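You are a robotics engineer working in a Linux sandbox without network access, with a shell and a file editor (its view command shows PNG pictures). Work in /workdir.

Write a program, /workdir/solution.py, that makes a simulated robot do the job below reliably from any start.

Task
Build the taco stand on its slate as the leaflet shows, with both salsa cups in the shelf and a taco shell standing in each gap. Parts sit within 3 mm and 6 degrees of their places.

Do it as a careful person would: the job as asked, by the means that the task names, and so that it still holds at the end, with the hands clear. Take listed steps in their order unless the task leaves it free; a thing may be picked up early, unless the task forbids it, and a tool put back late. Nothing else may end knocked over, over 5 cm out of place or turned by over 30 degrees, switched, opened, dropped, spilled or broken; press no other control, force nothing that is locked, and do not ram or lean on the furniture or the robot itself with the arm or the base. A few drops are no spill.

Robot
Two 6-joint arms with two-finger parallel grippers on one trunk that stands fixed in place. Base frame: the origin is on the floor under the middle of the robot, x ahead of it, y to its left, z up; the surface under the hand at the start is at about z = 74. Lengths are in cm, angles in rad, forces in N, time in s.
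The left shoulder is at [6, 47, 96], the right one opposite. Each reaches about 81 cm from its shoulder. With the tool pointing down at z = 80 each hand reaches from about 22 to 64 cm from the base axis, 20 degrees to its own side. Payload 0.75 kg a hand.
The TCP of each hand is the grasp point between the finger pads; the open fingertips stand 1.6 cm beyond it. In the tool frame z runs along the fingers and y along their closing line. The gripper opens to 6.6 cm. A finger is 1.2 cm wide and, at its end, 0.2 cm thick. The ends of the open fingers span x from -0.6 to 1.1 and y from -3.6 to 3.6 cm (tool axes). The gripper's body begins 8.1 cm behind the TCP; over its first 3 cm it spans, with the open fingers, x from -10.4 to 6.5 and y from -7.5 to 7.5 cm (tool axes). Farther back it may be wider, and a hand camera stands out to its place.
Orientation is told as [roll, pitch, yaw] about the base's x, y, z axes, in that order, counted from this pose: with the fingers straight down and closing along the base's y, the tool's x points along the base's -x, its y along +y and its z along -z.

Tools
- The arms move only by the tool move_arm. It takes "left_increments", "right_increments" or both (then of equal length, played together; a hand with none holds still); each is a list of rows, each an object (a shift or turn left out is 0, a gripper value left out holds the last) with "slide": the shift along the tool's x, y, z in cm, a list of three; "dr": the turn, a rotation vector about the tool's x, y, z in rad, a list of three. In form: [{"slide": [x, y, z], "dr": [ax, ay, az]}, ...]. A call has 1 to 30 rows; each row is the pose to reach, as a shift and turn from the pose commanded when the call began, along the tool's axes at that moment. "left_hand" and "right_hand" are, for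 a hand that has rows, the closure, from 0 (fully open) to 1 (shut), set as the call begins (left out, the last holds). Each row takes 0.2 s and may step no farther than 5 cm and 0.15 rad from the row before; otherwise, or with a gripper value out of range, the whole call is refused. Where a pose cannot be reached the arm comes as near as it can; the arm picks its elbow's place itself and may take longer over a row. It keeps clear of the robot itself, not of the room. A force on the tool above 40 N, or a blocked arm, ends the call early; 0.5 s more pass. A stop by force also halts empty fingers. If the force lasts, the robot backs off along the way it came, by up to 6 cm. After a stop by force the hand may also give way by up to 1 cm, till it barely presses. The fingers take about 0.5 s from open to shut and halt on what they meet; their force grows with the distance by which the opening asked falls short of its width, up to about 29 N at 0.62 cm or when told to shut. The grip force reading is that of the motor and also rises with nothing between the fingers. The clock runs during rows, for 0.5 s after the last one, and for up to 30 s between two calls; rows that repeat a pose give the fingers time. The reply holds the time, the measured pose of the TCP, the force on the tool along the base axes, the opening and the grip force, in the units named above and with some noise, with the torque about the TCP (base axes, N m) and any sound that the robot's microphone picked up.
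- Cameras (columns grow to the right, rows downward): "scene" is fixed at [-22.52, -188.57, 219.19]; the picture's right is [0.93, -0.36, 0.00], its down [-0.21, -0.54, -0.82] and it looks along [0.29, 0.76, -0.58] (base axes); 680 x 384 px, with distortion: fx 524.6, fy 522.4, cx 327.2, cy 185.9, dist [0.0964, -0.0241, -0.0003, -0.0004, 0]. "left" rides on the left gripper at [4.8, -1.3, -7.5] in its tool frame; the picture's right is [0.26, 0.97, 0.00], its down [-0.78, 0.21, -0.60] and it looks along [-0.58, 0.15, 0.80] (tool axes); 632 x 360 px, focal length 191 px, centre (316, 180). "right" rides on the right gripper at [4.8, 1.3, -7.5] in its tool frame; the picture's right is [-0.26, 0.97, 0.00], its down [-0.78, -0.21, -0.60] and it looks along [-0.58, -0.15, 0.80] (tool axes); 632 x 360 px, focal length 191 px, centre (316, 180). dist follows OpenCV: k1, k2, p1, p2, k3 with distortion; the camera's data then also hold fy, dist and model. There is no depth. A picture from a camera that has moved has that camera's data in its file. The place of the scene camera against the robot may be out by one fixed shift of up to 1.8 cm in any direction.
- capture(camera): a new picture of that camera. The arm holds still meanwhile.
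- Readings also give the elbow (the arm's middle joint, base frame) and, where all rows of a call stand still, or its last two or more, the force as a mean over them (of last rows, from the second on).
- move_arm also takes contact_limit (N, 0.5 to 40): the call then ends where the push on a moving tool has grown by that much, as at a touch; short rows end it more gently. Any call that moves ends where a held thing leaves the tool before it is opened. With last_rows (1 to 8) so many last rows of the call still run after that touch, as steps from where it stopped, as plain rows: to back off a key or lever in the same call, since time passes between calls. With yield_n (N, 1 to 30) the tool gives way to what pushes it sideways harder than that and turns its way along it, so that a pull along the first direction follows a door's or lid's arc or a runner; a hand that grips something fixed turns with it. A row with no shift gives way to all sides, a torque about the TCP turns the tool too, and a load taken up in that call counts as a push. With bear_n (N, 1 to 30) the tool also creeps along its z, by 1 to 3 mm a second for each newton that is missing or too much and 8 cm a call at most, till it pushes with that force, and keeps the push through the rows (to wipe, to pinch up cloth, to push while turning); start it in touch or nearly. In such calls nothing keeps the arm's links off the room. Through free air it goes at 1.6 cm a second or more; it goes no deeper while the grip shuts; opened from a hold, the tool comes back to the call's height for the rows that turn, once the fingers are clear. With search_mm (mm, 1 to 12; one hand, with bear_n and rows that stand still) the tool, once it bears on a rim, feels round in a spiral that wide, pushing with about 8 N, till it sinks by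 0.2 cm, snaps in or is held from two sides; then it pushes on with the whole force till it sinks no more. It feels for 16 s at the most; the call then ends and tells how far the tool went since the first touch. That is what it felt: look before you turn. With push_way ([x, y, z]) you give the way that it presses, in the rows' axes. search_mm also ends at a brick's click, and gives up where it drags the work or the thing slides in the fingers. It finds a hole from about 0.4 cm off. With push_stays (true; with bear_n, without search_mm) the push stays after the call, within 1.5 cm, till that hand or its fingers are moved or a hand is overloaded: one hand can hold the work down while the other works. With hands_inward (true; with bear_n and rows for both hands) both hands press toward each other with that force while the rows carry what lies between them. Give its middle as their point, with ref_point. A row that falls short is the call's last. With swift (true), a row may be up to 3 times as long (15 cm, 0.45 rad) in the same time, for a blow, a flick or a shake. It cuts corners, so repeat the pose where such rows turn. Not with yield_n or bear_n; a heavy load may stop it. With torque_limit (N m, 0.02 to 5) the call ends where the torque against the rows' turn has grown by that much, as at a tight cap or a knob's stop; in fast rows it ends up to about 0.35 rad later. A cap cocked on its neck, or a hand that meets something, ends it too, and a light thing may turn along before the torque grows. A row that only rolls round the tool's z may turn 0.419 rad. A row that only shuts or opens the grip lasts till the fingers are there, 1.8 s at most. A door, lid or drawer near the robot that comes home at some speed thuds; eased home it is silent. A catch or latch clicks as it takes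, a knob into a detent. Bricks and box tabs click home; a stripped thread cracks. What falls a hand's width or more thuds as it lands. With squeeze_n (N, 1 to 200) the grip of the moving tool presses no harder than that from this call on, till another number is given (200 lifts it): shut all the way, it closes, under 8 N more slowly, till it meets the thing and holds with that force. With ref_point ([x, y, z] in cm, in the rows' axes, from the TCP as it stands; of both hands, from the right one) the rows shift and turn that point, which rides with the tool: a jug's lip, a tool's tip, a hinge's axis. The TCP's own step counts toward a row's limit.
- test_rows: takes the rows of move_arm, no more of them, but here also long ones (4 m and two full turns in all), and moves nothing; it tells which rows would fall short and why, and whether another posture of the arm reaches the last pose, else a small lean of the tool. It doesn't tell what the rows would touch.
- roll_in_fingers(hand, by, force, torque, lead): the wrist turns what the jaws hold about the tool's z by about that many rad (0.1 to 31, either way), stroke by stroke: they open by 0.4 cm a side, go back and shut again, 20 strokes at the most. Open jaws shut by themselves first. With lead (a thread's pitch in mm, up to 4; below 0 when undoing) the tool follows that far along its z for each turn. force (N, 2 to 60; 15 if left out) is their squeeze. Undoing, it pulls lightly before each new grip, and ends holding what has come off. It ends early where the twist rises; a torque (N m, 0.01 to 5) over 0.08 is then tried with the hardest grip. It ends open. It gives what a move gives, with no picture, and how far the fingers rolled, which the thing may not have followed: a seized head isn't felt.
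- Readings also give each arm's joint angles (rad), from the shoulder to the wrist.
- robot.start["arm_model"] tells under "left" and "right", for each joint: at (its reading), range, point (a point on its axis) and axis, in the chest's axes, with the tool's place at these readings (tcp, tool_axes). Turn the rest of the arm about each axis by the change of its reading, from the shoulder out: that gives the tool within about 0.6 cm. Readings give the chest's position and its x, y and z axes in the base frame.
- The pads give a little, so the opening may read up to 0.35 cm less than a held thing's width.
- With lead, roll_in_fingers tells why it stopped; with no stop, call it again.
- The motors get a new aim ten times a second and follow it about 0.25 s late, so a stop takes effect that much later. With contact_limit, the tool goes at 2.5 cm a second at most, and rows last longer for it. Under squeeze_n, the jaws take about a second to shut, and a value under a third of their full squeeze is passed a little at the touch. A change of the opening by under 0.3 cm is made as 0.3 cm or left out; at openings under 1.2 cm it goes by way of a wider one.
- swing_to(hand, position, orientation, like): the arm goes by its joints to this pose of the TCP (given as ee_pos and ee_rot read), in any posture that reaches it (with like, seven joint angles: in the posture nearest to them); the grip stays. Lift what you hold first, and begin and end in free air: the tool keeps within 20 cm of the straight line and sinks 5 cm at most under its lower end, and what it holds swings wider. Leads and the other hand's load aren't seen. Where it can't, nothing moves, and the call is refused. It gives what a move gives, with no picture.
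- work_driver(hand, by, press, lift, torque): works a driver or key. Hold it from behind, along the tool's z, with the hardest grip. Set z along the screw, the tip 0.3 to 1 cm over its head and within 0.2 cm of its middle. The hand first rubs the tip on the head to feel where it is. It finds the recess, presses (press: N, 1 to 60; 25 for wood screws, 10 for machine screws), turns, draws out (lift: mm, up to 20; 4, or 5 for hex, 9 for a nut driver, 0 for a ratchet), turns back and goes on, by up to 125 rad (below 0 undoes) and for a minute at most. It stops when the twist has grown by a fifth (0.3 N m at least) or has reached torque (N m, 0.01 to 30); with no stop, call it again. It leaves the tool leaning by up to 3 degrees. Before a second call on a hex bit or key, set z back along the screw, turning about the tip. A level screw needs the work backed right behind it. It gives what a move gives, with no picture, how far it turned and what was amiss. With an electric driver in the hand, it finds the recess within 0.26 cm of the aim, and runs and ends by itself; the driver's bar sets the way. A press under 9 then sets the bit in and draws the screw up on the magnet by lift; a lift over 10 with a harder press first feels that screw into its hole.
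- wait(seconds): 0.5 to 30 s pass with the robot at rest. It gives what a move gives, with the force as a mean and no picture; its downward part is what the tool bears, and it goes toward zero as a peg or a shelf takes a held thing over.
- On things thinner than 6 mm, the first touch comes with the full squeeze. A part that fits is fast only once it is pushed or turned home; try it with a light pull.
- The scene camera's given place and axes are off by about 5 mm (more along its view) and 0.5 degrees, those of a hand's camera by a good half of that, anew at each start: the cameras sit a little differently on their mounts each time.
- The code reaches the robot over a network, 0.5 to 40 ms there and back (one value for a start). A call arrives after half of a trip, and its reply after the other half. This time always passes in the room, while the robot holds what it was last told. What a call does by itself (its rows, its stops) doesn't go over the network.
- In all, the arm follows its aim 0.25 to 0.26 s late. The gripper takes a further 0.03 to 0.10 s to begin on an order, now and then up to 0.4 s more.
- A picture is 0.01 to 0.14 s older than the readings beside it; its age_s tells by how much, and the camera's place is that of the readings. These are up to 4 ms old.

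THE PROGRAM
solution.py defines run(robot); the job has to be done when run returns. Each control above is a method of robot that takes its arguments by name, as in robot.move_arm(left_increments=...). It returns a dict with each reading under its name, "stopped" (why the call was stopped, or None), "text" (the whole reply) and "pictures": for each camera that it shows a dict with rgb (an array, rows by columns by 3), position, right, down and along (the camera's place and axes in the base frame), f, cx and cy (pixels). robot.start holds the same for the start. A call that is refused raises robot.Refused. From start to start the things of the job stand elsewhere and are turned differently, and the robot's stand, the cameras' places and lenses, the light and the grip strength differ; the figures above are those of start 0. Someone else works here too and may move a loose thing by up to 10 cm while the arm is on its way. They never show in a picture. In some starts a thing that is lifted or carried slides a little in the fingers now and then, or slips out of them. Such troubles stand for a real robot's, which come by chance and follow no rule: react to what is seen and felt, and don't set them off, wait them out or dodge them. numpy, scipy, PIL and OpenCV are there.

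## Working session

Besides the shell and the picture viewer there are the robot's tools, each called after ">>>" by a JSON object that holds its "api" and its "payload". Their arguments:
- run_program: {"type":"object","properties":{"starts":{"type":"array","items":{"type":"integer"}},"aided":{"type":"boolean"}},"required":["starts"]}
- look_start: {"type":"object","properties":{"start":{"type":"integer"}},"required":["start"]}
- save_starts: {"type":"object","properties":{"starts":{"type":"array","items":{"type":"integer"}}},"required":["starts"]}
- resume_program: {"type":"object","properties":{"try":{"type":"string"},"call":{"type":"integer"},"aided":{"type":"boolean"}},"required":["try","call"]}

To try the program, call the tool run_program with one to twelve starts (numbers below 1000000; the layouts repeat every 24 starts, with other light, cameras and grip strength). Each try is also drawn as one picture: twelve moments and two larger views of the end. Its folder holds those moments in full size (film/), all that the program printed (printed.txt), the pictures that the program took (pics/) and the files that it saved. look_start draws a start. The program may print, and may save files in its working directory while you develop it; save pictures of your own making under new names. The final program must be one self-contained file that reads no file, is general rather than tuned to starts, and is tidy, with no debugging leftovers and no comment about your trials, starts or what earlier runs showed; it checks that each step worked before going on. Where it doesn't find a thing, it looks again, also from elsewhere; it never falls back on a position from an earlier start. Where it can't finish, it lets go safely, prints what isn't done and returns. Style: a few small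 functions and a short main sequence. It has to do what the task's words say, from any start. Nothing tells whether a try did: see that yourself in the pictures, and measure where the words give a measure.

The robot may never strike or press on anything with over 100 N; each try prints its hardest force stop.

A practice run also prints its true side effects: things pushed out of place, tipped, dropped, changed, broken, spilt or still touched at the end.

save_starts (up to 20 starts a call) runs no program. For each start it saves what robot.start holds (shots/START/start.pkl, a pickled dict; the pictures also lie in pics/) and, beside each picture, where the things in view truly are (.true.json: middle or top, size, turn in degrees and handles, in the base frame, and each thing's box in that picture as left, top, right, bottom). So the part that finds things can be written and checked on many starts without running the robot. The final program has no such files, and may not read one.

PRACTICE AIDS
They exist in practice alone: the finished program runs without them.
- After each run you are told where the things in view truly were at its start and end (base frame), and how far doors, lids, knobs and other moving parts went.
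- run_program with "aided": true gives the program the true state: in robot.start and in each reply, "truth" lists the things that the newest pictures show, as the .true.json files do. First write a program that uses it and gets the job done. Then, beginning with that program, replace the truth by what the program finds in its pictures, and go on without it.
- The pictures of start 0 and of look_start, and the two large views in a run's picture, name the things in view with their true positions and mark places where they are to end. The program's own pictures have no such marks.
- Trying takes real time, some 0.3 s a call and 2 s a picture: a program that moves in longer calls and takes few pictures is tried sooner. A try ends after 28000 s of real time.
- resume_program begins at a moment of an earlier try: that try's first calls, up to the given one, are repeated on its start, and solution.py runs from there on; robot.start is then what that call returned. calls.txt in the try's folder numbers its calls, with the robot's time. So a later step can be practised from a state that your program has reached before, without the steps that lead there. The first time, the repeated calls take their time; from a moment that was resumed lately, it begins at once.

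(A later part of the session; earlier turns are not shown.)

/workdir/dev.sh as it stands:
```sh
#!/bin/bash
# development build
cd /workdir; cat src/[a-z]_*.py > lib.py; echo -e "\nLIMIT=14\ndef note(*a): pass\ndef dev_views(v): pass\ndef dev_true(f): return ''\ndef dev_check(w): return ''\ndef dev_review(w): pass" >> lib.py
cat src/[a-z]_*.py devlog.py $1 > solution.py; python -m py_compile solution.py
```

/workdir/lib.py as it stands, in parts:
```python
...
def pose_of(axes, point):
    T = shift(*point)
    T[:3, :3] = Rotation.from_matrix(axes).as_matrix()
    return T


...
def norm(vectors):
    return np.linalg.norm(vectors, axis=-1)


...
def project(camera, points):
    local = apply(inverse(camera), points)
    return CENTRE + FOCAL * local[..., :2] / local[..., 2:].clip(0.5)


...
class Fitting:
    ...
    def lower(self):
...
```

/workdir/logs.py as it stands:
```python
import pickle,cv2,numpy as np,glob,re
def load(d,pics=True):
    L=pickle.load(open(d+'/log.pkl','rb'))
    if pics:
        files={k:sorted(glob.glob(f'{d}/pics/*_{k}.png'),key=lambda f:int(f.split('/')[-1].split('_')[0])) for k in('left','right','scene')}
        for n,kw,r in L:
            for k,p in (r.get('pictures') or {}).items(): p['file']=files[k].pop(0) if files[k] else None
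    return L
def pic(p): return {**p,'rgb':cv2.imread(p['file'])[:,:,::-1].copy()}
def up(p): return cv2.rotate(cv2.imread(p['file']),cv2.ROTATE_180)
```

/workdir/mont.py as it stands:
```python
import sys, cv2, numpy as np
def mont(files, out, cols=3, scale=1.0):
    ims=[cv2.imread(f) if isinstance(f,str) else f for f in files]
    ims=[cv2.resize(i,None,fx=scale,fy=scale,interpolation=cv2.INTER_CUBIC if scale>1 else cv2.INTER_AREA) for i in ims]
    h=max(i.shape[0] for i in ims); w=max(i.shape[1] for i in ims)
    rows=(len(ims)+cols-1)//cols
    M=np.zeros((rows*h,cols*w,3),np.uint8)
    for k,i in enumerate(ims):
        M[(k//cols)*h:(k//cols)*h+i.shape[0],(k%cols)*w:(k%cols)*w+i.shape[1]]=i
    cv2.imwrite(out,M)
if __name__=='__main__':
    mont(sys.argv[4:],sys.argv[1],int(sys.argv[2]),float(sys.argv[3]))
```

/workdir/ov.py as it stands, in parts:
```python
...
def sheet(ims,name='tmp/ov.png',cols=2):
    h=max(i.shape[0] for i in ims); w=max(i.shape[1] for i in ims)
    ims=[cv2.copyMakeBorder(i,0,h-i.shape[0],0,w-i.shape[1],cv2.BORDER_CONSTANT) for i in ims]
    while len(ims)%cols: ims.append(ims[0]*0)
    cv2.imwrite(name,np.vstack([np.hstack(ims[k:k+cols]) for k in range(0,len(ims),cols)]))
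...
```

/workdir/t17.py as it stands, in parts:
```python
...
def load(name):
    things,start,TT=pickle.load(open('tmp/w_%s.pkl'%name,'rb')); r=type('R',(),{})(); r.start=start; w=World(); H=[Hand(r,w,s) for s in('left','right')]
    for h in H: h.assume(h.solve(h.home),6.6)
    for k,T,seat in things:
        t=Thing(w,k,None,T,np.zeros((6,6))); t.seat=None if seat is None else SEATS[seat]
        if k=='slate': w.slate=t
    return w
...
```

View /workdir/tmp/ov.png

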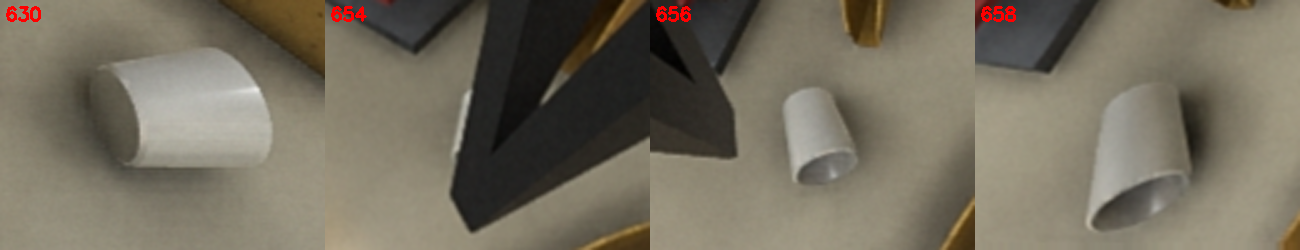

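```bash
cd /workdir; export OMP_NUM_THREADS=1; python - <<'EOF'
from rp import *
L=logs.load('runs/022_start122'); P=np.array([47.8,-35.3,76.])
for i in range(620,662):
    n,kw,r=L[i]
    if n=='capture':
        p=r['pictures'][kw['camera']]; C=pose_of(np.c_[p['right'],p['down'],p['along']],p['position']); print(i,kw['camera'],C[:3,3],norm(C[:3,3]-P).round(),project(C,P), C[:3,2])
    elif i<626: print(i,r['right_ee_pos'],r['right_gripper_width'],r['stopped'])
EOF
cat tmp/src_v6/b_models.py | grep -n "def cup_solids" -A12 | head -3
```

```text
620 right [ 44.1  -34.67  91.07] 16.0 [385.09 158.  ] [-0.11 -0.14 -0.98]
621 [49.05, -31.92, 86.25] 4.09 None
622 [54.38, -27.38, 86.72] 6.08 None
623 [54.65, -27.29, 86.66] 0.0 None
624 [54.65, -27.29, 86.65] 0.0 None
625 [54.65, -27.31, 86.64] 0.0 None
630 right [ 51.38 -17.7   92.64] 24.0 [211.32  59.51] [ 0.5  -0.72 -0.48]
632 right [ 45.94 -22.32  92.25] 21.0 [178.87   0.95] [ 0.82 -0.34 -0.47]
634 right [ 45.97 -32.42  92.13] 16.0 [ 204.27 -141.92] [ 0.79  0.38 -0.48]
636 right [ 51.31 -36.8   92.25] 17.0 [ 319.41 -196.18] [ 0.46  0.74 -0.5 ]
639 left [ 40.01   4.24 102.21] 48.0 [-22.12  80.61] [ 0.75  0.01 -0.67]
641 left [ 33.78   5.57 103.88] 51.0 [-241.58   41.8 ] [ 0.25  0.31 -0.91]
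643 left [ 36.56  21.41 105.74] 65.0 [-18539.56 -15814.82] [ 0.01  0.56 -0.83]
645 left [ 40.81  21.55 104.58] 64.0 [-885.63 -228.26] [ 0.5   0.3  -0.81]
647 left [ 46.93  23.38 104.61] 65.0 [-1195.8   -364.68] [ 0.71  0.21 -0.67]
650 right [ 40.93 -17.36 103.32] 33.0 [  -8.4  -139.32] [ 0.66  0.45 -0.6 ]
652 right [ 37.23 -19.27 106.29] 36.0 [ 14.71 -23.53] [ 0.01  0.54 -0.84]
654 right [ 37.28 -51.04 106.05] 36.0 [241.15 199.91] [-0.06  0.57 -0.82]
656 right [ 43.07 -49.08 105.08] 33.0 [345.75 137.36] [ 0.4   0.38 -0.83]
658 right [ 51.06 -57.05 105.12] 36.0 [457.04  47.25] [ 0.62  0.29 -0.73]
660 right [ 49.78 -31.25 105.25] 30.0 [260.17 -79.02] [ 0.69  0.26 -0.68]
42:def cup_solids():
43-    """Stacked rings. The inside gets darker toward the floor."""
44-    def ring(outer, inner, low, high, paint):
```

```bash
cd /workdir; for f in runs/0*/printed.txt; do n=$(grep -c "left the tool\|is gone from" $f); [ $n -gt 0 ] && echo "$f $n $(grep -c injected $f)"; done; echo; grep -h -B3 "STOPPED.*left the tool" runs/0*/notes.txt | grep -v "look |" | cut -c1-150 | head -60
```

```text
runs/010_start48/printed.txt 1 0
runs/014_start71/printed.txt 1 0
runs/014_start78/printed.txt 1 0
runs/018_start99/printed.txt 1 0
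runs/019_start122/printed.txt 2 2
runs/019_start126/printed.txt 1 1
runs/019_start132/printed.txt 1 1
runs/020_start138/printed.txt 1 0
runs/022_start131/printed.txt 1 4
runs/022_start132/printed.txt 1 3
runs/022_start151/printed.txt 4 3
runs/023_start163/printed.txt 1 0

[271 485s] shut divider left off [0.01 -0.2 -0.06] [0.32 -0.01 0.08] width 0.48 F [1.3 0. -0.9]
[274 493s] STOPPED stopped in row 22 (left hand): the held thing left the tool; the commanded pose is now the measured one
--
[479 832s] shut cup right off [-0.06 0.07 -0.09] [0.09 0.07 0.05] width 4.06 F [1.8 -1.1 0.4]
[480 834s] STOPPED stopped in row 7 (right hand): the held thing left the tool; the commanded pose is now the measured one
--
[70 124s] shut rail right off [0.05 0.08 -0.04] [0.2 -0.03 -0.2 ] width 0.72 F [1.5 2.2 0.7]
[73 129s] STOPPED stopped in row 8 (right hand): the held thing left the tool; the commanded pose is now the measured one
--
[36 67s] shut rail right off [0.15 0.08 -0.14] [-0.1 -0.12 -0.11] width 0.74 F [-1.1 -1.8 -0.1]
[39 72s] STOPPED stopped in row 6 (right hand): the held thing left the tool; the commanded pose is now the measured one
--
[420 758s] shut divider right off [-0. -0.05 -0.12] [0.13 -0. 0.14] width 5.17 F [-3. -0.4 0.6]
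[421 759s] STOPPED stopped in row 4 (right hand): the held thing left the tool; the commanded pose is now the measured one
--
[457 826s] shut divider right off [0.01 -0.01 -0.18] [-0.03 0.09 0.01] width 5.29 F [-0.9 -1.4 2.7]
[460 830s] STOPPED stopped in row 3 (right hand): the held thing left the tool; the commanded pose is now the measured one
--
[206 378s] shut divider right off [0. 0.08 -0.02] [-0.09 0.11 -0.06] width 5.32 F [1.8 0.2 0.2]
[207 378s] STOPPED stopped in row 1 (right hand): the held thing left the tool; the commanded pose is now the measured one
--
[70 123s] shut rail right off [-0.09 0.07 -0.04] [-0.02 -0.11 -0.2 ] width 0.71 F [1.4 0.8 -0.2]
[71 124s] INJECT rail right [34.18 -1.73 77.1 ]
[73 127s] STOPPED stopped in row 4 (right hand): the held thing left the tool; the commanded pose is now the measured one
--
[38 72s] shut rail left off [-0.04 0.06 -0.03] [-0.17 -0.15 0.04] width 0.72 F [0.6 0.4 0.1]
[39 74s] STOPPED stopped in row 11 (left hand): the held thing left the tool; the commanded pose is now the measured one
--
[683 1226s] STOPPED stopped in row 5 (right hand): the held thing left the tool; the commanded pose is now the measured one
--
[35 66s] shut rail right off [0.1 0.03 -0.05] [-0.01 0. -0.15] width 0.75 F [-0.7 -1.3 0.2]
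[36 69s] STOPPED stopped in row 9 (right hand): the held thing left the tool; the commanded pose is now the measured one
--
[1073 1980s] shut shell right off [-0.05 0.04 -0.01] [-0.27 -0.22 0.25] width 5.26 F [-1.3 0.2 6.8]
[1074 1982s] STOPPED stopped in row 3 (right hand): the held thing left the tool; the commanded pose is now the measured one
--
[1119 2068s] shut shell right off [0.03 0.12 -0.07] [-0.02 -0.36 -0.34] width 5.39 F [3.6 -0.6 2.9]
[1120 2069s] STOPPED stopped in row 4 (right hand): the held thing left the tool; the commanded pose is now the measured one
```

```bash
cd /workdir; ./dev.sh
```

```text
(no output)
```

>>> {"api": "run_program", "payload": {"starts": [166,159,164,94,95,121,131,154], "aided": true}}

```text
start 166: the program ran to its end; ended at 1171 s after 666 calls; force stops 0; side effects: none; picture: runs/025_start166/film.png
truly, at the start (base frame, cm): slate base middle [56.4, 0.6, 74.8], turned -98.0 degrees; slotted rail middle [34.0, -0.9, 76.7], turned -80.0 degrees; slotted rail middle [38.2, -0.2, 76.7], turned -80.0 degrees; green divider middle [60.1, 41.9, 78.0], turned 17.0 degrees; green divider middle [61.2, 38.3, 78.0], turned 17.0 degrees; green divider middle [62.4, 34.7, 78.0], turned 17.0 degrees; green divider middle [63.5, 31.0, 78.0], turned 17.0 degrees; green divider middle [64.6, 27.4, 78.0], turned 17.0 degrees; red cup shelf middle [46.7, 33.6, 75.6], turned 4.0 degrees; salsa cup middle [42.5, -24.4, 76.5], turned -24.0 degrees; salsa cup middle [48.9, -20.8, 76.5], turned 90.0 degrees; taco shell middle [60.6, -33.9, 77.1], turned -86.0 degrees; taco shell middle [63.2, -27.4, 77.1], turned -87.0 degrees; taco shell middle [45.6, -39.9, 77.1], turned -131.0 degrees; taco shell middle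 [61.6, -48.9, 77.1], turned 18.0 degrees; rail rack middle [36.1, -0.5, 74.8], turned 10.0 degrees
truly, at the end (base frame, cm): slate base middle [56.4, 0.6, 74.8], turned -98.0 degrees; slotted rail middle [54.2, 1.0, 76.9], turned -98.0 degrees; slotted rail middle [58.6, 0.4, 76.9], turned -98.0 degrees; green divider middle [55.6, -4.9, 79.0], turned 172.0 degrees; green divider middle [56.3, -0.3, 79.0], turned -8.0 degrees; green divider middle [56.9, 4.2, 79.0], turned -8.0 degrees; green divider middle [58.2, 13.3, 79.0], turned -8.0 degrees; green divider middle [57.5, 8.7, 79.0], turned -8.0 degrees; red cup shelf middle [54.9, -10.1, 78.6], turned -98.0 degrees; salsa cup middle [60.1, -10.9, 78.1], turned -123.0 degrees; salsa cup middle [49.7, -9.3, 78.1], turned 32.0 degrees; taco shell middle [55.9, -2.7, 81.3], turned -98.0 degrees; taco shell middle [56.6, 1.9, 81.3], turned 82.0 degrees; taco shell middle [57.8, 10.9, 81.3], turned 82.0 degrees; taco shell middle [57.1, 6.3, 81.3], turned -99.0 degrees; shelf rest middle [46.6, 33.6, 74.6], turned -86.0 degrees
r0.11 r0.10 d0.03 d0.05 d0.04 d0.10 d0.05 s0.14 c0.10 c0.10 s38.99 s34.62 s30.32 s26.11
r0.11 r0.10 d0.03 d0.05 d0.04 d0.10 d0.05 s0.01 c0.10 c0.10 s0.12 s0.19 s0.03 s0.06
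The taco stand is built.
calls 667 wall 1888 sim 1171 done 14

start 159: the program ran to its end; ended at 1089 s after 613 calls; force stops 0; side effects: none; picture: runs/025_start159/film.png
truly, at the start (base frame, cm): slate base middle [44.9, -2.3, 74.8], turned -91.0 degrees; slotted rail middle [23.9, -0.9, 76.7], turned -96.0 degrees; slotted rail middle [28.1, -1.3, 76.7], turned -96.0 degrees; green divider middle [49.0, 34.2, 78.0], turned -6.0 degrees; green divider middle [48.6, 30.4, 78.0], turned -6.0 degrees; green divider middle [48.2, 26.6, 78.0], turned -6.0 degrees; green divider middle [47.8, 22.9, 78.0], turned -6.0 degrees; green divider middle [47.4, 19.1, 78.0], turned -6.0 degrees; red cup shelf middle [32.8, 25.6, 75.6], turned 20.0 degrees; salsa cup middle [35.8, -31.3, 76.5], turned 65.0 degrees; salsa cup middle [27.0, -39.2, 76.5], turned -118.0 degrees; taco shell middle [45.1, -24.3, 77.1], turned -98.0 degrees; taco shell middle [49.3, -35.6, 77.1], turned -107.0 degrees; taco shell middle [26.7, -23.7, 77.1], turned 152.0 degrees; taco shell middle [60.3, -50.9, 77.1], turned -111.0 degrees; shelf rest middle [32.8, 25.6, 74.6], turned -70.0 degrees
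truly, at the end (base frame, cm): slate base middle [44.9, -2.3, 74.8], turned -91.0 degrees; slotted rail middle [42.7, -2.3, 76.9], turned -91.0 degrees; slotted rail middle [47.1, -2.4, 76.9], turned -91.0 degrees; green divider middle [45.2, 10.5, 79.0], turned 179.0 degrees; green divider middle [44.9, -7.9, 79.0], turned 179.0 degrees; red cup shelf middle [44.7, -13.2, 78.6], turned -91.0 degrees; salsa cup middle [50.1, -13.3, 78.1], turned 98.0 degrees; salsa cup middle [39.4, -13.0, 78.1], turned 145.0 degrees; taco shell middle [45.1, 3.6, 81.3], turned 89.0 degrees; taco shell middle [44.9, -5.5, 81.3], turned 89.0 degrees; taco shell middle [45.2, 8.2, 81.3], turned -91.0 degrees; taco shell middle [44.9, -1.1, 81.3], turned 89.0 degrees; shelf rest middle [32.8, 25.6, 74.6], turned -70.0 degrees; divider rack middle [48.2, 26.4, 74.8], turned -96.0 degrees
r0.06 r0.04 d0.08 d0.16 d0.14 d0.12 d0.10 s0.10 c0.14 c0.04 s32.77 s28.21 s23.67 s19.16
Setback: the shell is not where it was
r0.06 r0.04 d0.08 d0.16 d0.14 d0.12 d0.10 s0.10 c0.14 c0.04 s0.12 s0.10 s0.10 s0.12
The taco stand is built.
calls 614 wall 1663 sim 1089 done 14

start 164: the program ran to its end; ended at 1022 s after 601 calls; force stops 0; side effects: none; picture: runs/025_start164/film.png
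truly, at the start (base frame, cm): slate base middle [51.1, -2.2, 74.8], turned -91.0 degrees; slotted rail middle [28.5, -1.4, 76.7], turned -84.0 degrees; slotted rail middle [32.6, -0.9, 76.7], turned -84.0 degrees; green divider middle [59.8, 36.2, 78.0], turned 2.0 degrees; green divider middle [59.9, 32.4, 78.0], turned 2.0 degrees; green divider middle [60.0, 28.6, 78.0], turned 2.0 degrees; green divider middle [60.1, 24.8, 78.0], turned 2.0 degrees; green divider middle [60.2, 21.0, 78.0], turned 2.0 degrees; red cup shelf middle [47.4, 29.5, 75.6], turned 14.0 degrees; salsa cup middle [37.9, -22.6, 76.5], turned -24.0 degrees; salsa cup middle [33.1, -30.8, 76.5], turned 165.0 degrees; taco shell middle [64.6, -25.9, 77.1], turned 75.0 degrees; taco shell middle [31.9, -45.3, 77.1], turned -176.0 degrees; taco shell middle [64.4, -38.3, 77.1], turned -51.0 degrees; taco shell middle [48.8, -48.1, 77.1], turned 52.0 degrees; rail rack middle [30.6, -1.1, 74.8], turned 6.0 degrees
truly, at the end (base frame, cm): slate base middle [51.1, -2.2, 74.8], turned -91.0 degrees; slotted rail middle [48.9, -2.1, 76.9], turned -91.0 degrees; slotted rail middle [53.3, -2.2, 76.9], turned -91.0 degrees; green divider middle [51.4, 10.6, 79.0], turned -1.0 degrees; green divider middle [51.0, -7.8, 79.0], turned 179.0 degrees; green divider middle [51.1, -3.2, 79.0], turned -1.0 degrees; green divider middle [51.2, 1.4, 79.0], turned -1.0 degrees; green divider middle [51.3, 6.0, 79.0], turned -1.0 degrees; red cup shelf middle [50.8, -13.0, 78.6], turned -91.0 degrees; salsa cup middle [45.5, -12.8, 78.1], turned 85.0 degrees; salsa cup middle [56.0, -13.2, 78.1], turned -84.0 degrees; taco shell middle [51.1, -0.9, 81.3], turned 89.0 degrees; taco shell middle [51.2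, 3.7, 81.3], turned 89.0 degrees; taco shell middle [51.2, 8.2, 81.3], turned 88.0 degrees; taco shell middle [51.0, -5.5, 81.3], turned -91.0 degrees; shelf rest middle [47.3, 29.5, 74.6], turned -75.0 degrees
r0.04 r0.06 d0.08 d0.06 d0.04 d0.02 d0.00 s0.11 c0.26 c0.15 s36.94 s32.76 s28.71 s24.85
r0.04 r0.06 d0.08 d0.06 d0.04 d0.02 d0.00 s0.11 c0.26 c0.15 s0.13 s0.02 s0.03 s0.05
The taco stand is built.
calls 602 wall 1661 sim 1022 done 14

start 94: the program ran to its end; ended at 1206 s after 716 calls; force stops 0; side effects: none; picture: runs/025_start94/film.png
truly, at the start (base frame, cm): slate base middle [56.4, 0.6, 74.8], turned -98.0 degrees; slotted rail middle [34.0, -0.9, 76.7], turned -80.0 degrees; slotted rail middle [38.2, -0.2, 76.7], turned -80.0 degrees; green divider middle [60.1, 41.9, 78.0], turned 17.0 degrees; green divider middle [61.2, 38.3, 78.0], turned 17.0 degrees; green divider middle [62.4, 34.7, 78.0], turned 17.0 degrees; green divider middle [63.5, 31.0, 78.0], turned 17.0 degrees; green divider middle [64.6, 27.4, 78.0], turned 17.0 degrees; red cup shelf middle [46.7, 33.6, 75.6], turned 4.0 degrees; salsa cup middle [42.5, -24.4, 76.5], turned -24.0 degrees; salsa cup middle [48.9, -20.8, 76.5], turned 90.0 degrees; taco shell middle [60.6, -33.9, 77.1], turned -86.0 degrees; taco shell middle [63.2, -27.4, 77.1], turned -87.0 degrees; taco shell middle [45.6, -39.9, 77.1], turned -131.0 degrees; taco shell middle [61.6, -48.9, 77.1], turned 18.0 degrees; rail rack middle [36.1, -0.5, 74.8], turned 10.0 degrees
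truly, at the end (base frame, cm): slate base middle [56.4, 0.6, 74.8], turned -98.0 degrees; slotted rail middle [54.2, 0.9, 76.9], turned -98.0 degrees; slotted rail middle [58.6, 0.3, 76.9], turned -98.0 degrees; green divider middle [55.6, -4.9, 79.0], turned 172.0 degrees; green divider middle [56.2, -0.4, 79.0], turned -8.0 degrees; green divider middle [56.9, 4.2, 79.0], turned -8.0 degrees; green divider middle [58.2, 13.3, 79.0], turned -8.0 degrees; green divider middle [57.5, 8.7, 79.0], turned -8.0 degrees; red cup shelf middle [54.8, -10.1, 78.6], turned -99.0 degrees; salsa cup middle [60.0, -11.0, 78.1], turned -122.0 degrees; salsa cup middle [49.6, -9.4, 78.1], turned -125.0 degrees; taco shell middle [55.9, -2.7, 81.3], turned -98.0 degrees; taco shell middle [56.6, 1.8, 81.3], turned 81.0 degrees; taco shell middle [57.8, 11.0, 81.3], turned 81.0 degrees; taco shell middle [57.2, 6.3, 81.3], turned -100.0 degrees; shelf rest middle [46.6, 33.6, 74.6], turned -86.0 degrees
r0.02 r0.02 d0.03 d0.05 d0.04 d0.06 d0.05 s0.10 c0.24 c0.07 s38.99 s34.62 s30.32 s26.11
r0.02 r0.02 d0.03 d0.05 d0.04 d0.06 d0.05 s0.10 c0.24 c0.07 s0.06 s0.15 s0.09 s0.06
The taco stand is built.
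calls 717 wall 1953 sim 1206 done 14

start 95: the program ran to its end; ended at 1231 s after 696 calls; force stops 0; side effects: taco shell2 broken; picture: runs/025_start95/film.png
truly, at the start (base frame, cm): slate base middle [52.7, -15.0, 74.8], turned 77.0 degrees; slotted rail middle [29.0, -11.0, 76.7], turned -73.0 degrees; slotted rail middle [33.0, -9.8, 76.7], turned -73.0 degrees; green divider middle [53.6, 25.4, 78.0], turned -26.0 degrees; green divider middle [51.9, 22.0, 78.0], turned -26.0 degrees; green divider middle [50.2, 18.6, 78.0], turned -26.0 degrees; green divider middle [48.6, 15.2, 78.0], turned -26.0 degrees; green divider middle [46.9, 11.8, 78.0], turned -26.0 degrees; red cup shelf middle [35.9, 13.5, 75.6], turned -6.0 degrees; salsa cup middle [44.3, -36.8, 76.5], turned 80.0 degrees; salsa cup middle [25.7, -37.1, 76.5], turned 54.0 degrees; taco shell middle [30.4, -51.9, 77.1], turned -118.0 degrees; taco shell middle [55.7, -38.3, 77.1], turned -102.0 degrees; taco shell middle [50.6, -47.6, 77.1], turned -77.0 degrees; taco shell middle [57.0, -63.9, 77.1], turned -52.0 degrees; shelf rest middle [35.9, 13.5, 74.6], turned -96.0 degrees
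truly, at the end (base frame, cm): slate base middle [52.8, -15.0, 74.8], turned 77.0 degrees; slotted rail middle [54.9, -15.4, 76.9], turned -103.0 degrees; slotted rail middle [50.7, -14.4, 76.9], turned -103.0 degrees; green divider middle [53.6, -11.4, 79.0], turned 166.0 degrees; green divider middle [51.5, -20.3, 79.0], turned 166.0 degrees; green divider middle [54.7, -6.9, 79.0], turned 167.0 degrees; green divider middle [55.7, -2.5, 79.0], turned -13.0 degrees; red cup shelf middle [50.4, -25.5, 78.6], turned -103.0 degrees; salsa cup middle [55.6, -26.6, 78.1], turned 55.0 degrees; salsa cup middle [45.1, -24.2, 78.1], turned 91.0 degrees; taco shell middle [52.1, -18.1, 81.3], turned 77.0 degrees; taco shell middle [53.2, -13.7, 81.3], turned 77.0 degrees; taco shell middle [54.3, -8.7, 81.2], turned 77.0 degrees; taco shell middle [55.2, -4.7, 81.3], turned -104.0 degrees; shelf rest middle [35.9, 13.4, 74.6], turned -96.0 degrees; divider rack middle [50.3, 18.7, 74.8], turned -117.0 degrees
r0.10 r0.11 d0.03 d0.12 d0.09 d0.08 d0.16 s0.07 c0.13 c0.16 s33.79 s29.39 s25.06 s20.84
r0.10 r0.11 d0.03 d0.12 d0.09 d0.08 d0.16 s0.07 c0.13 c0.16 s0.05 s0.18 s0.11 s0.05
r0.10 r0.11 d0.03 d0.12 d0.09 d0.08 d0.16 s0.04 c0.13 c0.16 s0.08 s0.58 s0.11 s0.12
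The taco stand is built.
calls 697 wall 2097 sim 1230 done 15

start 121: the program ran to its end; ended at 1008 s after 592 calls; force stops 0; side effects: none; picture: runs/025_start121/film.png
truly, at the start (base frame, cm): slate base middle [50.6, 7.6, 74.8], turned -87.0 degrees; slotted rail middle [28.4, 3.6, 76.7], turned -93.0 degrees; slotted rail middle [32.5, 3.4, 76.7], turned -93.0 degrees; green divider middle [57.5, 44.7, 78.0], turned 3.0 degrees; green divider middle [57.7, 40.9, 78.0], turned 3.0 degrees; green divider middle [57.9, 37.2, 78.0], turned 3.0 degrees; green divider middle [58.1, 33.4, 78.0], turned 3.0 degrees; green divider middle [58.3, 29.6, 78.0], turned 3.0 degrees; red cup shelf middle [34.2, 30.7, 75.6], turned -17.0 degrees; salsa cup middle [42.6, -44.8, 76.5], turned -81.0 degrees; salsa cup middle [38.2, -29.2, 76.5], turned 167.0 degrees; taco shell middle [69.9, -15.7, 77.1], turned 48.0 degrees; taco shell middle [34.8, -17.9, 77.1], turned 91.0 degrees; taco shell middle [50.5, -22.0, 77.1], turned 177.0 degrees; taco shell middle [66.8, -39.6, 77.1], turned 174.0 degrees; rail rack middle [30.5, 3.5, 74.8], turned -3.0 degrees
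truly, at the end (base frame, cm): slate base middle [50.6, 7.6, 74.8], turned -87.0 degrees; slotted rail middle [52.8, 7.7, 76.9], turned -87.0 degrees; slotted rail middle [48.4, 7.5, 76.9], turned -87.0 degrees; green divider middle [50.0, 20.4, 79.0], turned 2.0 degrees; green divider middle [50.7, 6.6, 79.0], turned 2.0 degrees; green divider middle [50.9, 2.0, 79.0], turned 2.0 degrees; red cup shelf middle [51.1, -3.2, 78.6], turned 92.0 degrees; salsa cup middle [56.4, -3.0, 78.1], turned 32.0 degrees; salsa cup middle [45.8, -3.4, 78.1], turned -116.0 degrees; taco shell middle [50.7, 4.4, 81.3], turned 92.0 degrees; taco shell middle [50.3, 13.6, 81.3], turned -88.0 degrees; taco shell middle [50.1, 18.1, 81.3], turned -88.0 degrees; taco shell middle [50.5, 9.0, 81.3], turned -87.0 degrees; shelf rest middle [34.3, 30.7, 74.6], turned -108.0 degrees; divider rack middle [57.9, 37.0, 74.8], turned -87.0 degrees; rail rack middle [30.7, 3.5, 74.8], turned -3.0 degrees
r0.02 r0.02 d0.07 d0.03 d0.09 d0.05 d0.01 s0.07 c0.13 c0.09 s39.31 s35.25 s31.18 s26.64
r0.02 r0.02 d0.07 d0.03 d0.09 d0.05 d0.01 s0.07 c0.13 c0.09 s0.05 s0.11 s0.11 s0.12
The taco stand is built.
calls 593 wall 1616 sim 1008 done 14

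start 131: the program ran to its end; ended at 1131 s after 655 calls; force stops 0; side effects: none; picture: runs/025_start131/film.png
truly, at the start (base frame, cm): slate base middle [52.5, 1.0, 74.8], turned -90.0 degrees; slotted rail middle [30.1, -1.3, 76.7], turned -97.0 degrees; slotted rail middle [34.3, -1.8, 76.7], turned -97.0 degrees; green divider middle [52.5, 36.8, 78.0], turned 5.0 degrees; green divider middle [52.8, 33.0, 78.0], turned 5.0 degrees; green divider middle [53.1, 29.2, 78.0], turned 5.0 degrees; green divider middle [53.5, 25.4, 78.0], turned 5.0 degrees; green divider middle [53.8, 21.6, 78.0], turned 5.0 degrees; red cup shelf middle [38.2, 24.0, 75.6], turned 6.0 degrees; salsa cup middle [45.9, -46.5, 76.5], turned -31.0 degrees; salsa cup middle [45.2, -34.0, 76.5], turned 7.0 degrees; taco shell middle [44.1, -22.5, 77.1], turned -96.0 degrees; taco shell middle [63.0, -28.1, 77.1], turned -93.0 degrees; taco shell middle [34.6, -34.6, 77.1], turned 10.0 degrees; taco shell middle [56.2, -48.8, 77.1], turned -162.0 degrees; shelf rest middle [38.2, 24.0, 74.6], turned -84.0 degrees
truly, at the end (base frame, cm): slate base middle [52.5, 1.0, 74.8], turned -90.0 degrees; slotted rail middle [50.3, 1.1, 76.9], turned -90.0 degrees; slotted rail middle [54.7, 1.0, 76.9], turned -90.0 degrees; green divider middle [52.7, 13.8, 79.0], turned 180.0 degrees; green divider middle [52.6, 9.2, 79.0], turned 180.0 degrees; green divider middle [52.5, -4.5, 79.0], turned 180.0 degrees; green divider middle [52.5, 0.0, 79.0], turned 0.0 degrees; green divider middle [52.6, 4.6, 79.0], turned 0.0 degrees; red cup shelf middle [52.4, -9.8, 78.6], turned -90.0 degrees; salsa cup middle [57.7, -9.9, 78.1], turned 81.0 degrees; salsa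 cup middle [47.0, -9.8, 78.1], turned 156.0 degrees; taco shell middle [52.7, 11.4, 81.3], turned 89.0 degrees; taco shell middle [52.5, -2.3, 81.3], turned -91.0 degrees; taco shell middle [52.6, 6.9, 81.3], turned 89.0 degrees; taco shell middle [52.6, 2.2, 81.3], turned -90.0 degrees; shelf rest middle [38.1, 24.0, 74.6], turned -84.0 degrees
r0.00 r0.10 d0.20 d0.10 d0.10 d0.00 d0.10 s0.10 c0.16 c0.18 s35.27 s30.86 s26.52 s22.27
r0.00 r0.10 d0.20 d0.10 d0.10 d0.00 d0.10 s0.10 c0.16 c0.18 s0.22 s0.10 s0.14 s0.02
The taco stand is built.
calls 656 wall 1887 sim 1131 done 14

start 154: the program ran to its end; ended at 995 s after 587 calls; force stops 0; side effects: none; picture: runs/025_start154/film.png
truly, at the start (base frame, cm): slate base middle [47.0, 4.0, 74.8], turned -87.0 degrees; slotted rail middle [27.0, 2.5, 76.7], turned -104.0 degrees; slotted rail middle [31.1, 1.5, 76.7], turned -104.0 degrees; green divider middle [47.7, 45.3, 78.0], turned 9.0 degrees; green divider middle [48.3, 41.5, 78.0], turned 9.0 degrees; green divider middle [48.8, 37.8, 78.0], turned 9.0 degrees; green divider middle [49.4, 34.0, 78.0], turned 9.0 degrees; green divider middle [50.0, 30.3, 78.0], turned 9.0 degrees; red cup shelf middle [37.3, 30.9, 75.6], turned 5.0 degrees; salsa cup middle [38.8, -38.7, 76.5], turned -51.0 degrees; salsa cup middle [36.2, -29.2, 76.5], turned 109.0 degrees; taco shell middle [40.0, -17.4, 77.1], turned -102.0 degrees; taco shell middle [55.6, -23.6, 77.1], turned -95.0 degrees; taco shell middle [46.9, -30.0, 77.1], turned -90.0 degrees; taco shell middle [61.2, -35.0, 77.1], turned -46.0 degrees; rail rack middle [29.1, 2.0, 74.8], turned -14.0 degrees
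truly, at the end (base frame, cm): slate base middle [47.0, 4.0, 74.8], turned -87.0 degrees; slotted rail middle [49.2, 4.1, 76.9], turned -87.0 degrees; slotted rail middle [44.8, 3.9, 76.9], turned -87.0 degrees; green divider middle [46.4, 16.8, 79.0], turned 3.0 degrees; green divider middle [47.2, -1.6, 79.0], turned -177.0 degrees; green divider middle [47.0, 3.0, 79.0], turned 3.0 degrees; red cup shelf middle [47.5, -6.8, 78.6], turned -87.0 degrees; salsa cup middle [42.3, -7.0, 78.1], turned -95.0 degrees; salsa cup middle [52.8, -6.6, 78.1], turned -170.0 degrees; taco shell middle [46.5, 14.4, 81.3], turned 92.0 degrees; taco shell middle [46.9, 5.2, 81.3], turned -88.0 degrees; taco shell middle [47.2, 0.6, 81.3], turned 92.0 degrees; taco shell middle [46.6, 9.8, 81.3], turned -87.0 degrees; shelf rest middle [37.2, 30.9, 74.6], turned -85.0 degrees; divider rack middle [48.9, 37.6, 74.8], turned -81.0 degrees; rail rack middle [29.4, 1.9, 74.8], turned -13.0 degrees
r0.02 r0.02 d0.07 d0.03 d0.01 d0.05 d0.09 s0.07 c0.13 c0.09 s32.80 s28.41 s24.10 s19.92
r0.02 r0.02 d0.07 d0.03 d0.01 d0.05 d0.09 s0.07 c0.13 c0.09 s0.10 s0.13 s0.10 s0.11
The taco stand is built.
calls 588 wall 1491 sim 995 done 14
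```

```bash
cd /workdir; awk '/REVIEW/{n++} n>=2' runs/025_start95/notes.txt | sed 's/div[0-9./]* \?//g; s/rai[0-9./]* \?//g; s/cup[0-9./]\+ \?//g' | cut -c1-200; for d in runs/025_*; do echo $d $(grep CHECK $d/notes.txt | grep "cup\|shell" | awk '{printf "%s%s ", substr($4,1,1),$5}'); done
```

```text
[645 1142s] REVIEW true/est r0.10/0.04 r0.11/0.07 d0.03/0.08 d0.12/0.06 d0.09/0.07 d0.08/0.06 d0.16/0.06 s0.07/0.02 c0.13/0.08 c0.16/0.08 s0.05/0.09 s0.18/0.22 s0.11/0.12 s0.05/0.07
[645 1142s] CHECK shell 2 [0.07 0.09 0. ] allowance [0. 0. 0.]
[645 1142s] CHECK shell 2 [0.01 0.07 0. ] allowance [0. 0. 0.]
[645 1142s] CHECK shell 2 [0.11 0.18 0. ] allowance [0. 0. 0.]
[645 1142s] CHECK shell 2 [0.02 0.05 0. ] allowance [0. 0. 0.]
[645 1142s] CHECK cup 3 [-0.03 0.01 0. ] allowance [0. 0. 0.]
[645 1142s] CHECK cup 3 [-0.01 -0.08 0. ] allowance [0. 0. 0.]
[645 1142s] PLAN shell [54.24 -9.65 81.34] right 5.0 tilt 42 w 0.2 right 3.0 tilt 42 w 0.2
[647 1151s] look | r sla0.48/70 she0.53/235 she0.40/158 she0.44/137 she0.65/92 she0.48/211
[652 1157s] look | r sla0.55/26 she0.58/197 she0.43/203 she0.43/208 she0.34/134 she0.64/56
[654 1161s] shut shell right off [0.14 -0.03 -0.09] [0.15 0.09 0.03] width 0.11 F [-0.4 -1.2 3.6]
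[656 1164s] look | r she0.28/193
[661 1175s] look | l sla0.46/107 she0.45/103 she0.38/15 she0.63/26 she0.58/25 she0.69/57 | r sla0.63/34 she0.65/111 she0.51/144 she0.57/130 she0.40/187 she0.36/199 
[661 1175s] off [-0.08 -0.13 4.21] [-0.31 1.87 -0.17] TRUE [-0.05 -0.57 4.12] err [0.07 0.46 0.09] tilt 2
[664 1178s] look | l sla0.48/108 she0.50/98 she0.64/44 | r sla0.43/17 she0.62/249 she0.38/202 she0.31/182 she0.38/164 she0.67/71 
[664 1178s] off [0.17 -0.05 0.81] [0.08 0.07 0.02] TRUE [0.02 -0.45 0.72] err [0.15 0.39 0.09] tilt 2
[665 1180s] press [0. 0. 0.3] w 0.00 [-0.05 0.14 0.26] [0.3 0.03 -0.15] F [-2.3 -3.6 1.6]
[668 1181s] look | l sla0.50/108 she0.51/95 she0.63/43 | r she0.52/252 she0.33/181 she0.38/166 she0.69/55 she0.39/208 
[668 1181s] off [-0.06 0.04 0.47] [0.25 0.53 -0.07] TRUE [-0.19 -0.39 0.32] err [0.17 0.42 0.15] tilt 2
[669 1183s] centre [0.06 -0.04 -0.25] -> [-0.17 -0.06 0.63] [-0.23 0.91 -0.27]
[670 1184s] centre [0.17 0.06 -0.41] -> [-0.15 0.02 0.41] [-0.33 1.02 -0.41]
[671 1186s] centre [0.15 -0.02 -0.19] -> [-0.13 -0.02 0.4 ] [-0.42 0.96 -0.39]
[672 1187s] centre [0.13 0.02 -0.18] -> [-0.13 -0.03 0.38] [-0.42 0.96 -0.28]
[673 1189s] centre [0.13 0.03 -0.16] -> [-0.11 -0.02 0.37] [-0.42 0.96 -0.27]
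[674 1190s] centre [0.11 0.02 -0.15] -> [0. -0.08 0.35] [-0.47 0.96 -0.35]
[676 1190s] look | l sla0.47/105 she0.55/99 she0.62/45 | r sla0.34/17 she0.50/255 she0.31/181 she0.28/206 she0.38/162 she0.67/47 
[676 1190s] off [-0.04 -0.08 0.34] [-0.51 1.15 -0.26] TRUE [-0.17 -0.49 0.22] err [0.19 0.44 0.12] tilt 1
[677 1192s] centre [0.04 0.08 -0.12] -> [-0.02 -0.03 0.22] [-0.47 1.21 -0.12]
[681 1196s] look | l sla0.47/110 she0.58/103 she0.64/20 she0.55/24 she0.52/25 she0.54/60 | r sla0.40/42 she0.52/171 she0.48/197 she0.32/152 she0.70/79 she0.33/211 
[681 1196s] SET shell [-0.27 0.05 -0.01] [-0.43 -0.25 1.13] TRUE [-0.17 -0.49 -0.08] err [-0.11 0.56 0.08] tilt 1
[683 1204s] CHECK shell 3 [-0.01 0.16 -0. ] allowance [-0.08 -0.12 0. ]
[683 1204s] DONE shell
[696 1230s] shows ider [(0.31, 59), (0.2, 24)]
[696 1230s] STOCK missing [] open 0 (0.4, 'shell')
[696 1230s] REVIEW true/est r0.10/0.04 r0.11/0.07 d0.03/0.08 d0.12/0.06 d0.09/0.07 d0.08/0.06 d0.16/0.06 s0.04/0.03 c0.13/0.07 c0.16/0.06 s0.08/0.08 s0.58/0.15 s0.11/0.09 s0.12/0.08
[696 1230s] CHECK shell 3 [0.04 0.06 0. ] allowance [0. 0. 0.]
[696 1230s] CHECK shell 3 [-0.01 0.06 0. ] allowance [0. 0. 0.]
[696 1230s] CHECK shell 4 [-0.06 0.14 -0. ] allowance [-0.08 -0.12 0. ]
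[696 1230s] CHECK shell 3 [0. 0.04 0. ] allowance [0. 0. 0.]
[696 1230s] CHECK cup 4 [-0.04 0.02 0. ] allowance [0. 0. 0.]
[696 1230s] CHECK cup 4 [-0. -0.06 0. ] allowance [0. 0. 0.]
runs/025_start121 c1 c1 c2 c2 s1 s1 s1 s1 s2 s2 s2 s2 c3 c3
runs/025_start131 c1 c1 c2 c2 c3 s1 s1 s1 s1 s2 s2 s2 s2 c3 c4
runs/025_start154 c1 c1 c2 c2 s1 s1 s1 s1 s2 s2 s2 s2 c3 c3
runs/025_start159 c1 c1 c2 c2 s1 s1 s1 s1 s2 s2 s2 c3 c3 s2
runs/025_start164 c1 c1 c2 c2 s1 s1 s1 s1 s2 s2 s2 s2 c3 c3
runs/025_start166 c1 c1 c2 c2 s1 s1 s1 s1 s2 s2 s2 s2 c3 c3
runs/025_start94 c1 c1 c2 c2 s1 s1 s1 s1 s2 s2 s2 s2 c3 c3
runs/025_start95 c1 c1 c2 c2 s1 s1 s1 s1 s2 s2 s2 s2 c3 c3 s3 s3 s3 s4 s3 c4 c4
```

View /workdir/runs/025_start95/film.png

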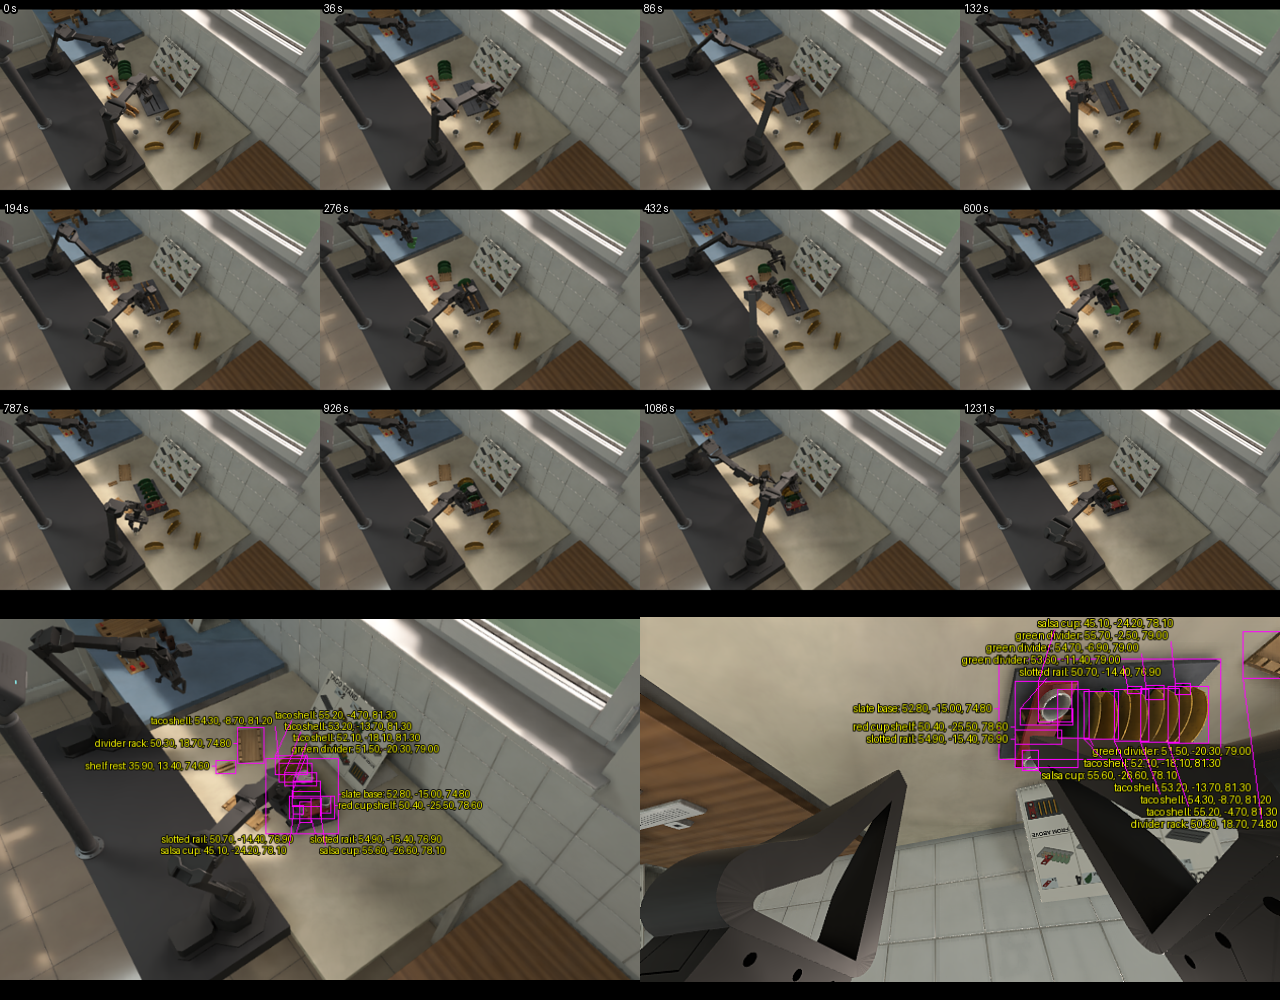

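```bash
cd /workdir; export OMP_NUM_THREADS=1; python - <<'EOF'
from rp import *
from ov import sheet
L=logs.load('runs/025_start95'); ims=[]
for i in range(646,662):
    n,kw,r=L[i]
    if n=='capture':
        print(i,[(t['centre'],t['size'],t['tilt'],t['yaw']) for t in r['truth'] if t['name']=='taco shell' and abs(t['centre'][1]+9.5)<2])
        if i in(647,652,656): ims.append(cv2.resize(logs.up(r['pictures'][kw['camera']])[40:300,170:460],None,fx=1.6,fy=1.6,interpolation=cv2.INTER_CUBIC))
    else: print(i,len(kw.get('right_increments',[])),kw.get('right_hand'),r['right_ee_pos'],r['right_wrist_force'],r['right_gripper_width'],r['right_gripper_force'],[l for l in r['text'].split('\n') if 'sound' in l.lower() or 'micro' in l.lower() or 'crack' in l.lower()])
sheet(ims,'tmp/ov.png',3)
EOF
grep -h "shut shell" runs/018_*/notes.txt runs/025_*/notes.txt | grep -o "width [0-9.]*" | sort | uniq -c | tr '\n' ' '
```

```text
646 28 None [47.63, -7.38, 89.6] [1.7, 2.8, 0.1] 6.59 0.0 []
647 [([54.3, -9.3, 81.3], [3.4, 12.7, 6.2], 0, 77.0)]
648 1 0.7037878787878789 [47.61, -7.37, 89.59] [0.3, 0.1, -0.4] 1.98 0.0 []
649 9 None [48.85, -7.09, 86.2] [0.0, 0.8, -0.4] 1.98 0.1 []
650 4 None [48.94, -7.03, 86.24] [-0.3, -1.1, -0.2] 1.98 0.0 []
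651 4 None [48.87, -7.01, 86.11] [-0.7, 1.1, -0.4] 1.98 0.1 []
652 [([54.3, -9.3, 81.3], [3.4, 12.7, 6.2], 0, 77.0)]
653 9 None [50.32, -7.09, 82.74] [-0.3, -1.3, -0.9] 1.98 0.2 []
654 6 1.0 [50.51, -7.17, 82.98] [-0.4, -1.2, 3.6] 0.11 22.4 []
655 11 None [50.43, -7.13, 85.68] [-0.5, -0.6, -1.3] 0.11 21.8 []
656 [([54.6, -8.6, 84.1], [3.4, 12.7, 6.2], 13, 77.0)]
657 14 None [50.5, -7.16, 90.55] [-0.5, -0.7, -1.1] 0.11 22.2 []
658 12 None [50.17, -6.84, 86.65] [-1.9, -2.0, -0.7] 0.11 22.3 []
659 0 None [50.16, -6.78, 86.71] [0.1, -0.9, -1.1] 0.11 22.7 []
660 [([54.2, -8.6, 85.4], [3.4, 12.7, 6.2], 2, 77.0)]
661 [([54.2, -8.6, 85.4], [3.4, 12.7, 6.2], 2, 77.0)]
      1 width 0.11       6 width 0.12      16 width 0.13      41 width 0.14      47 width 0.15       1 width 0.16 
```

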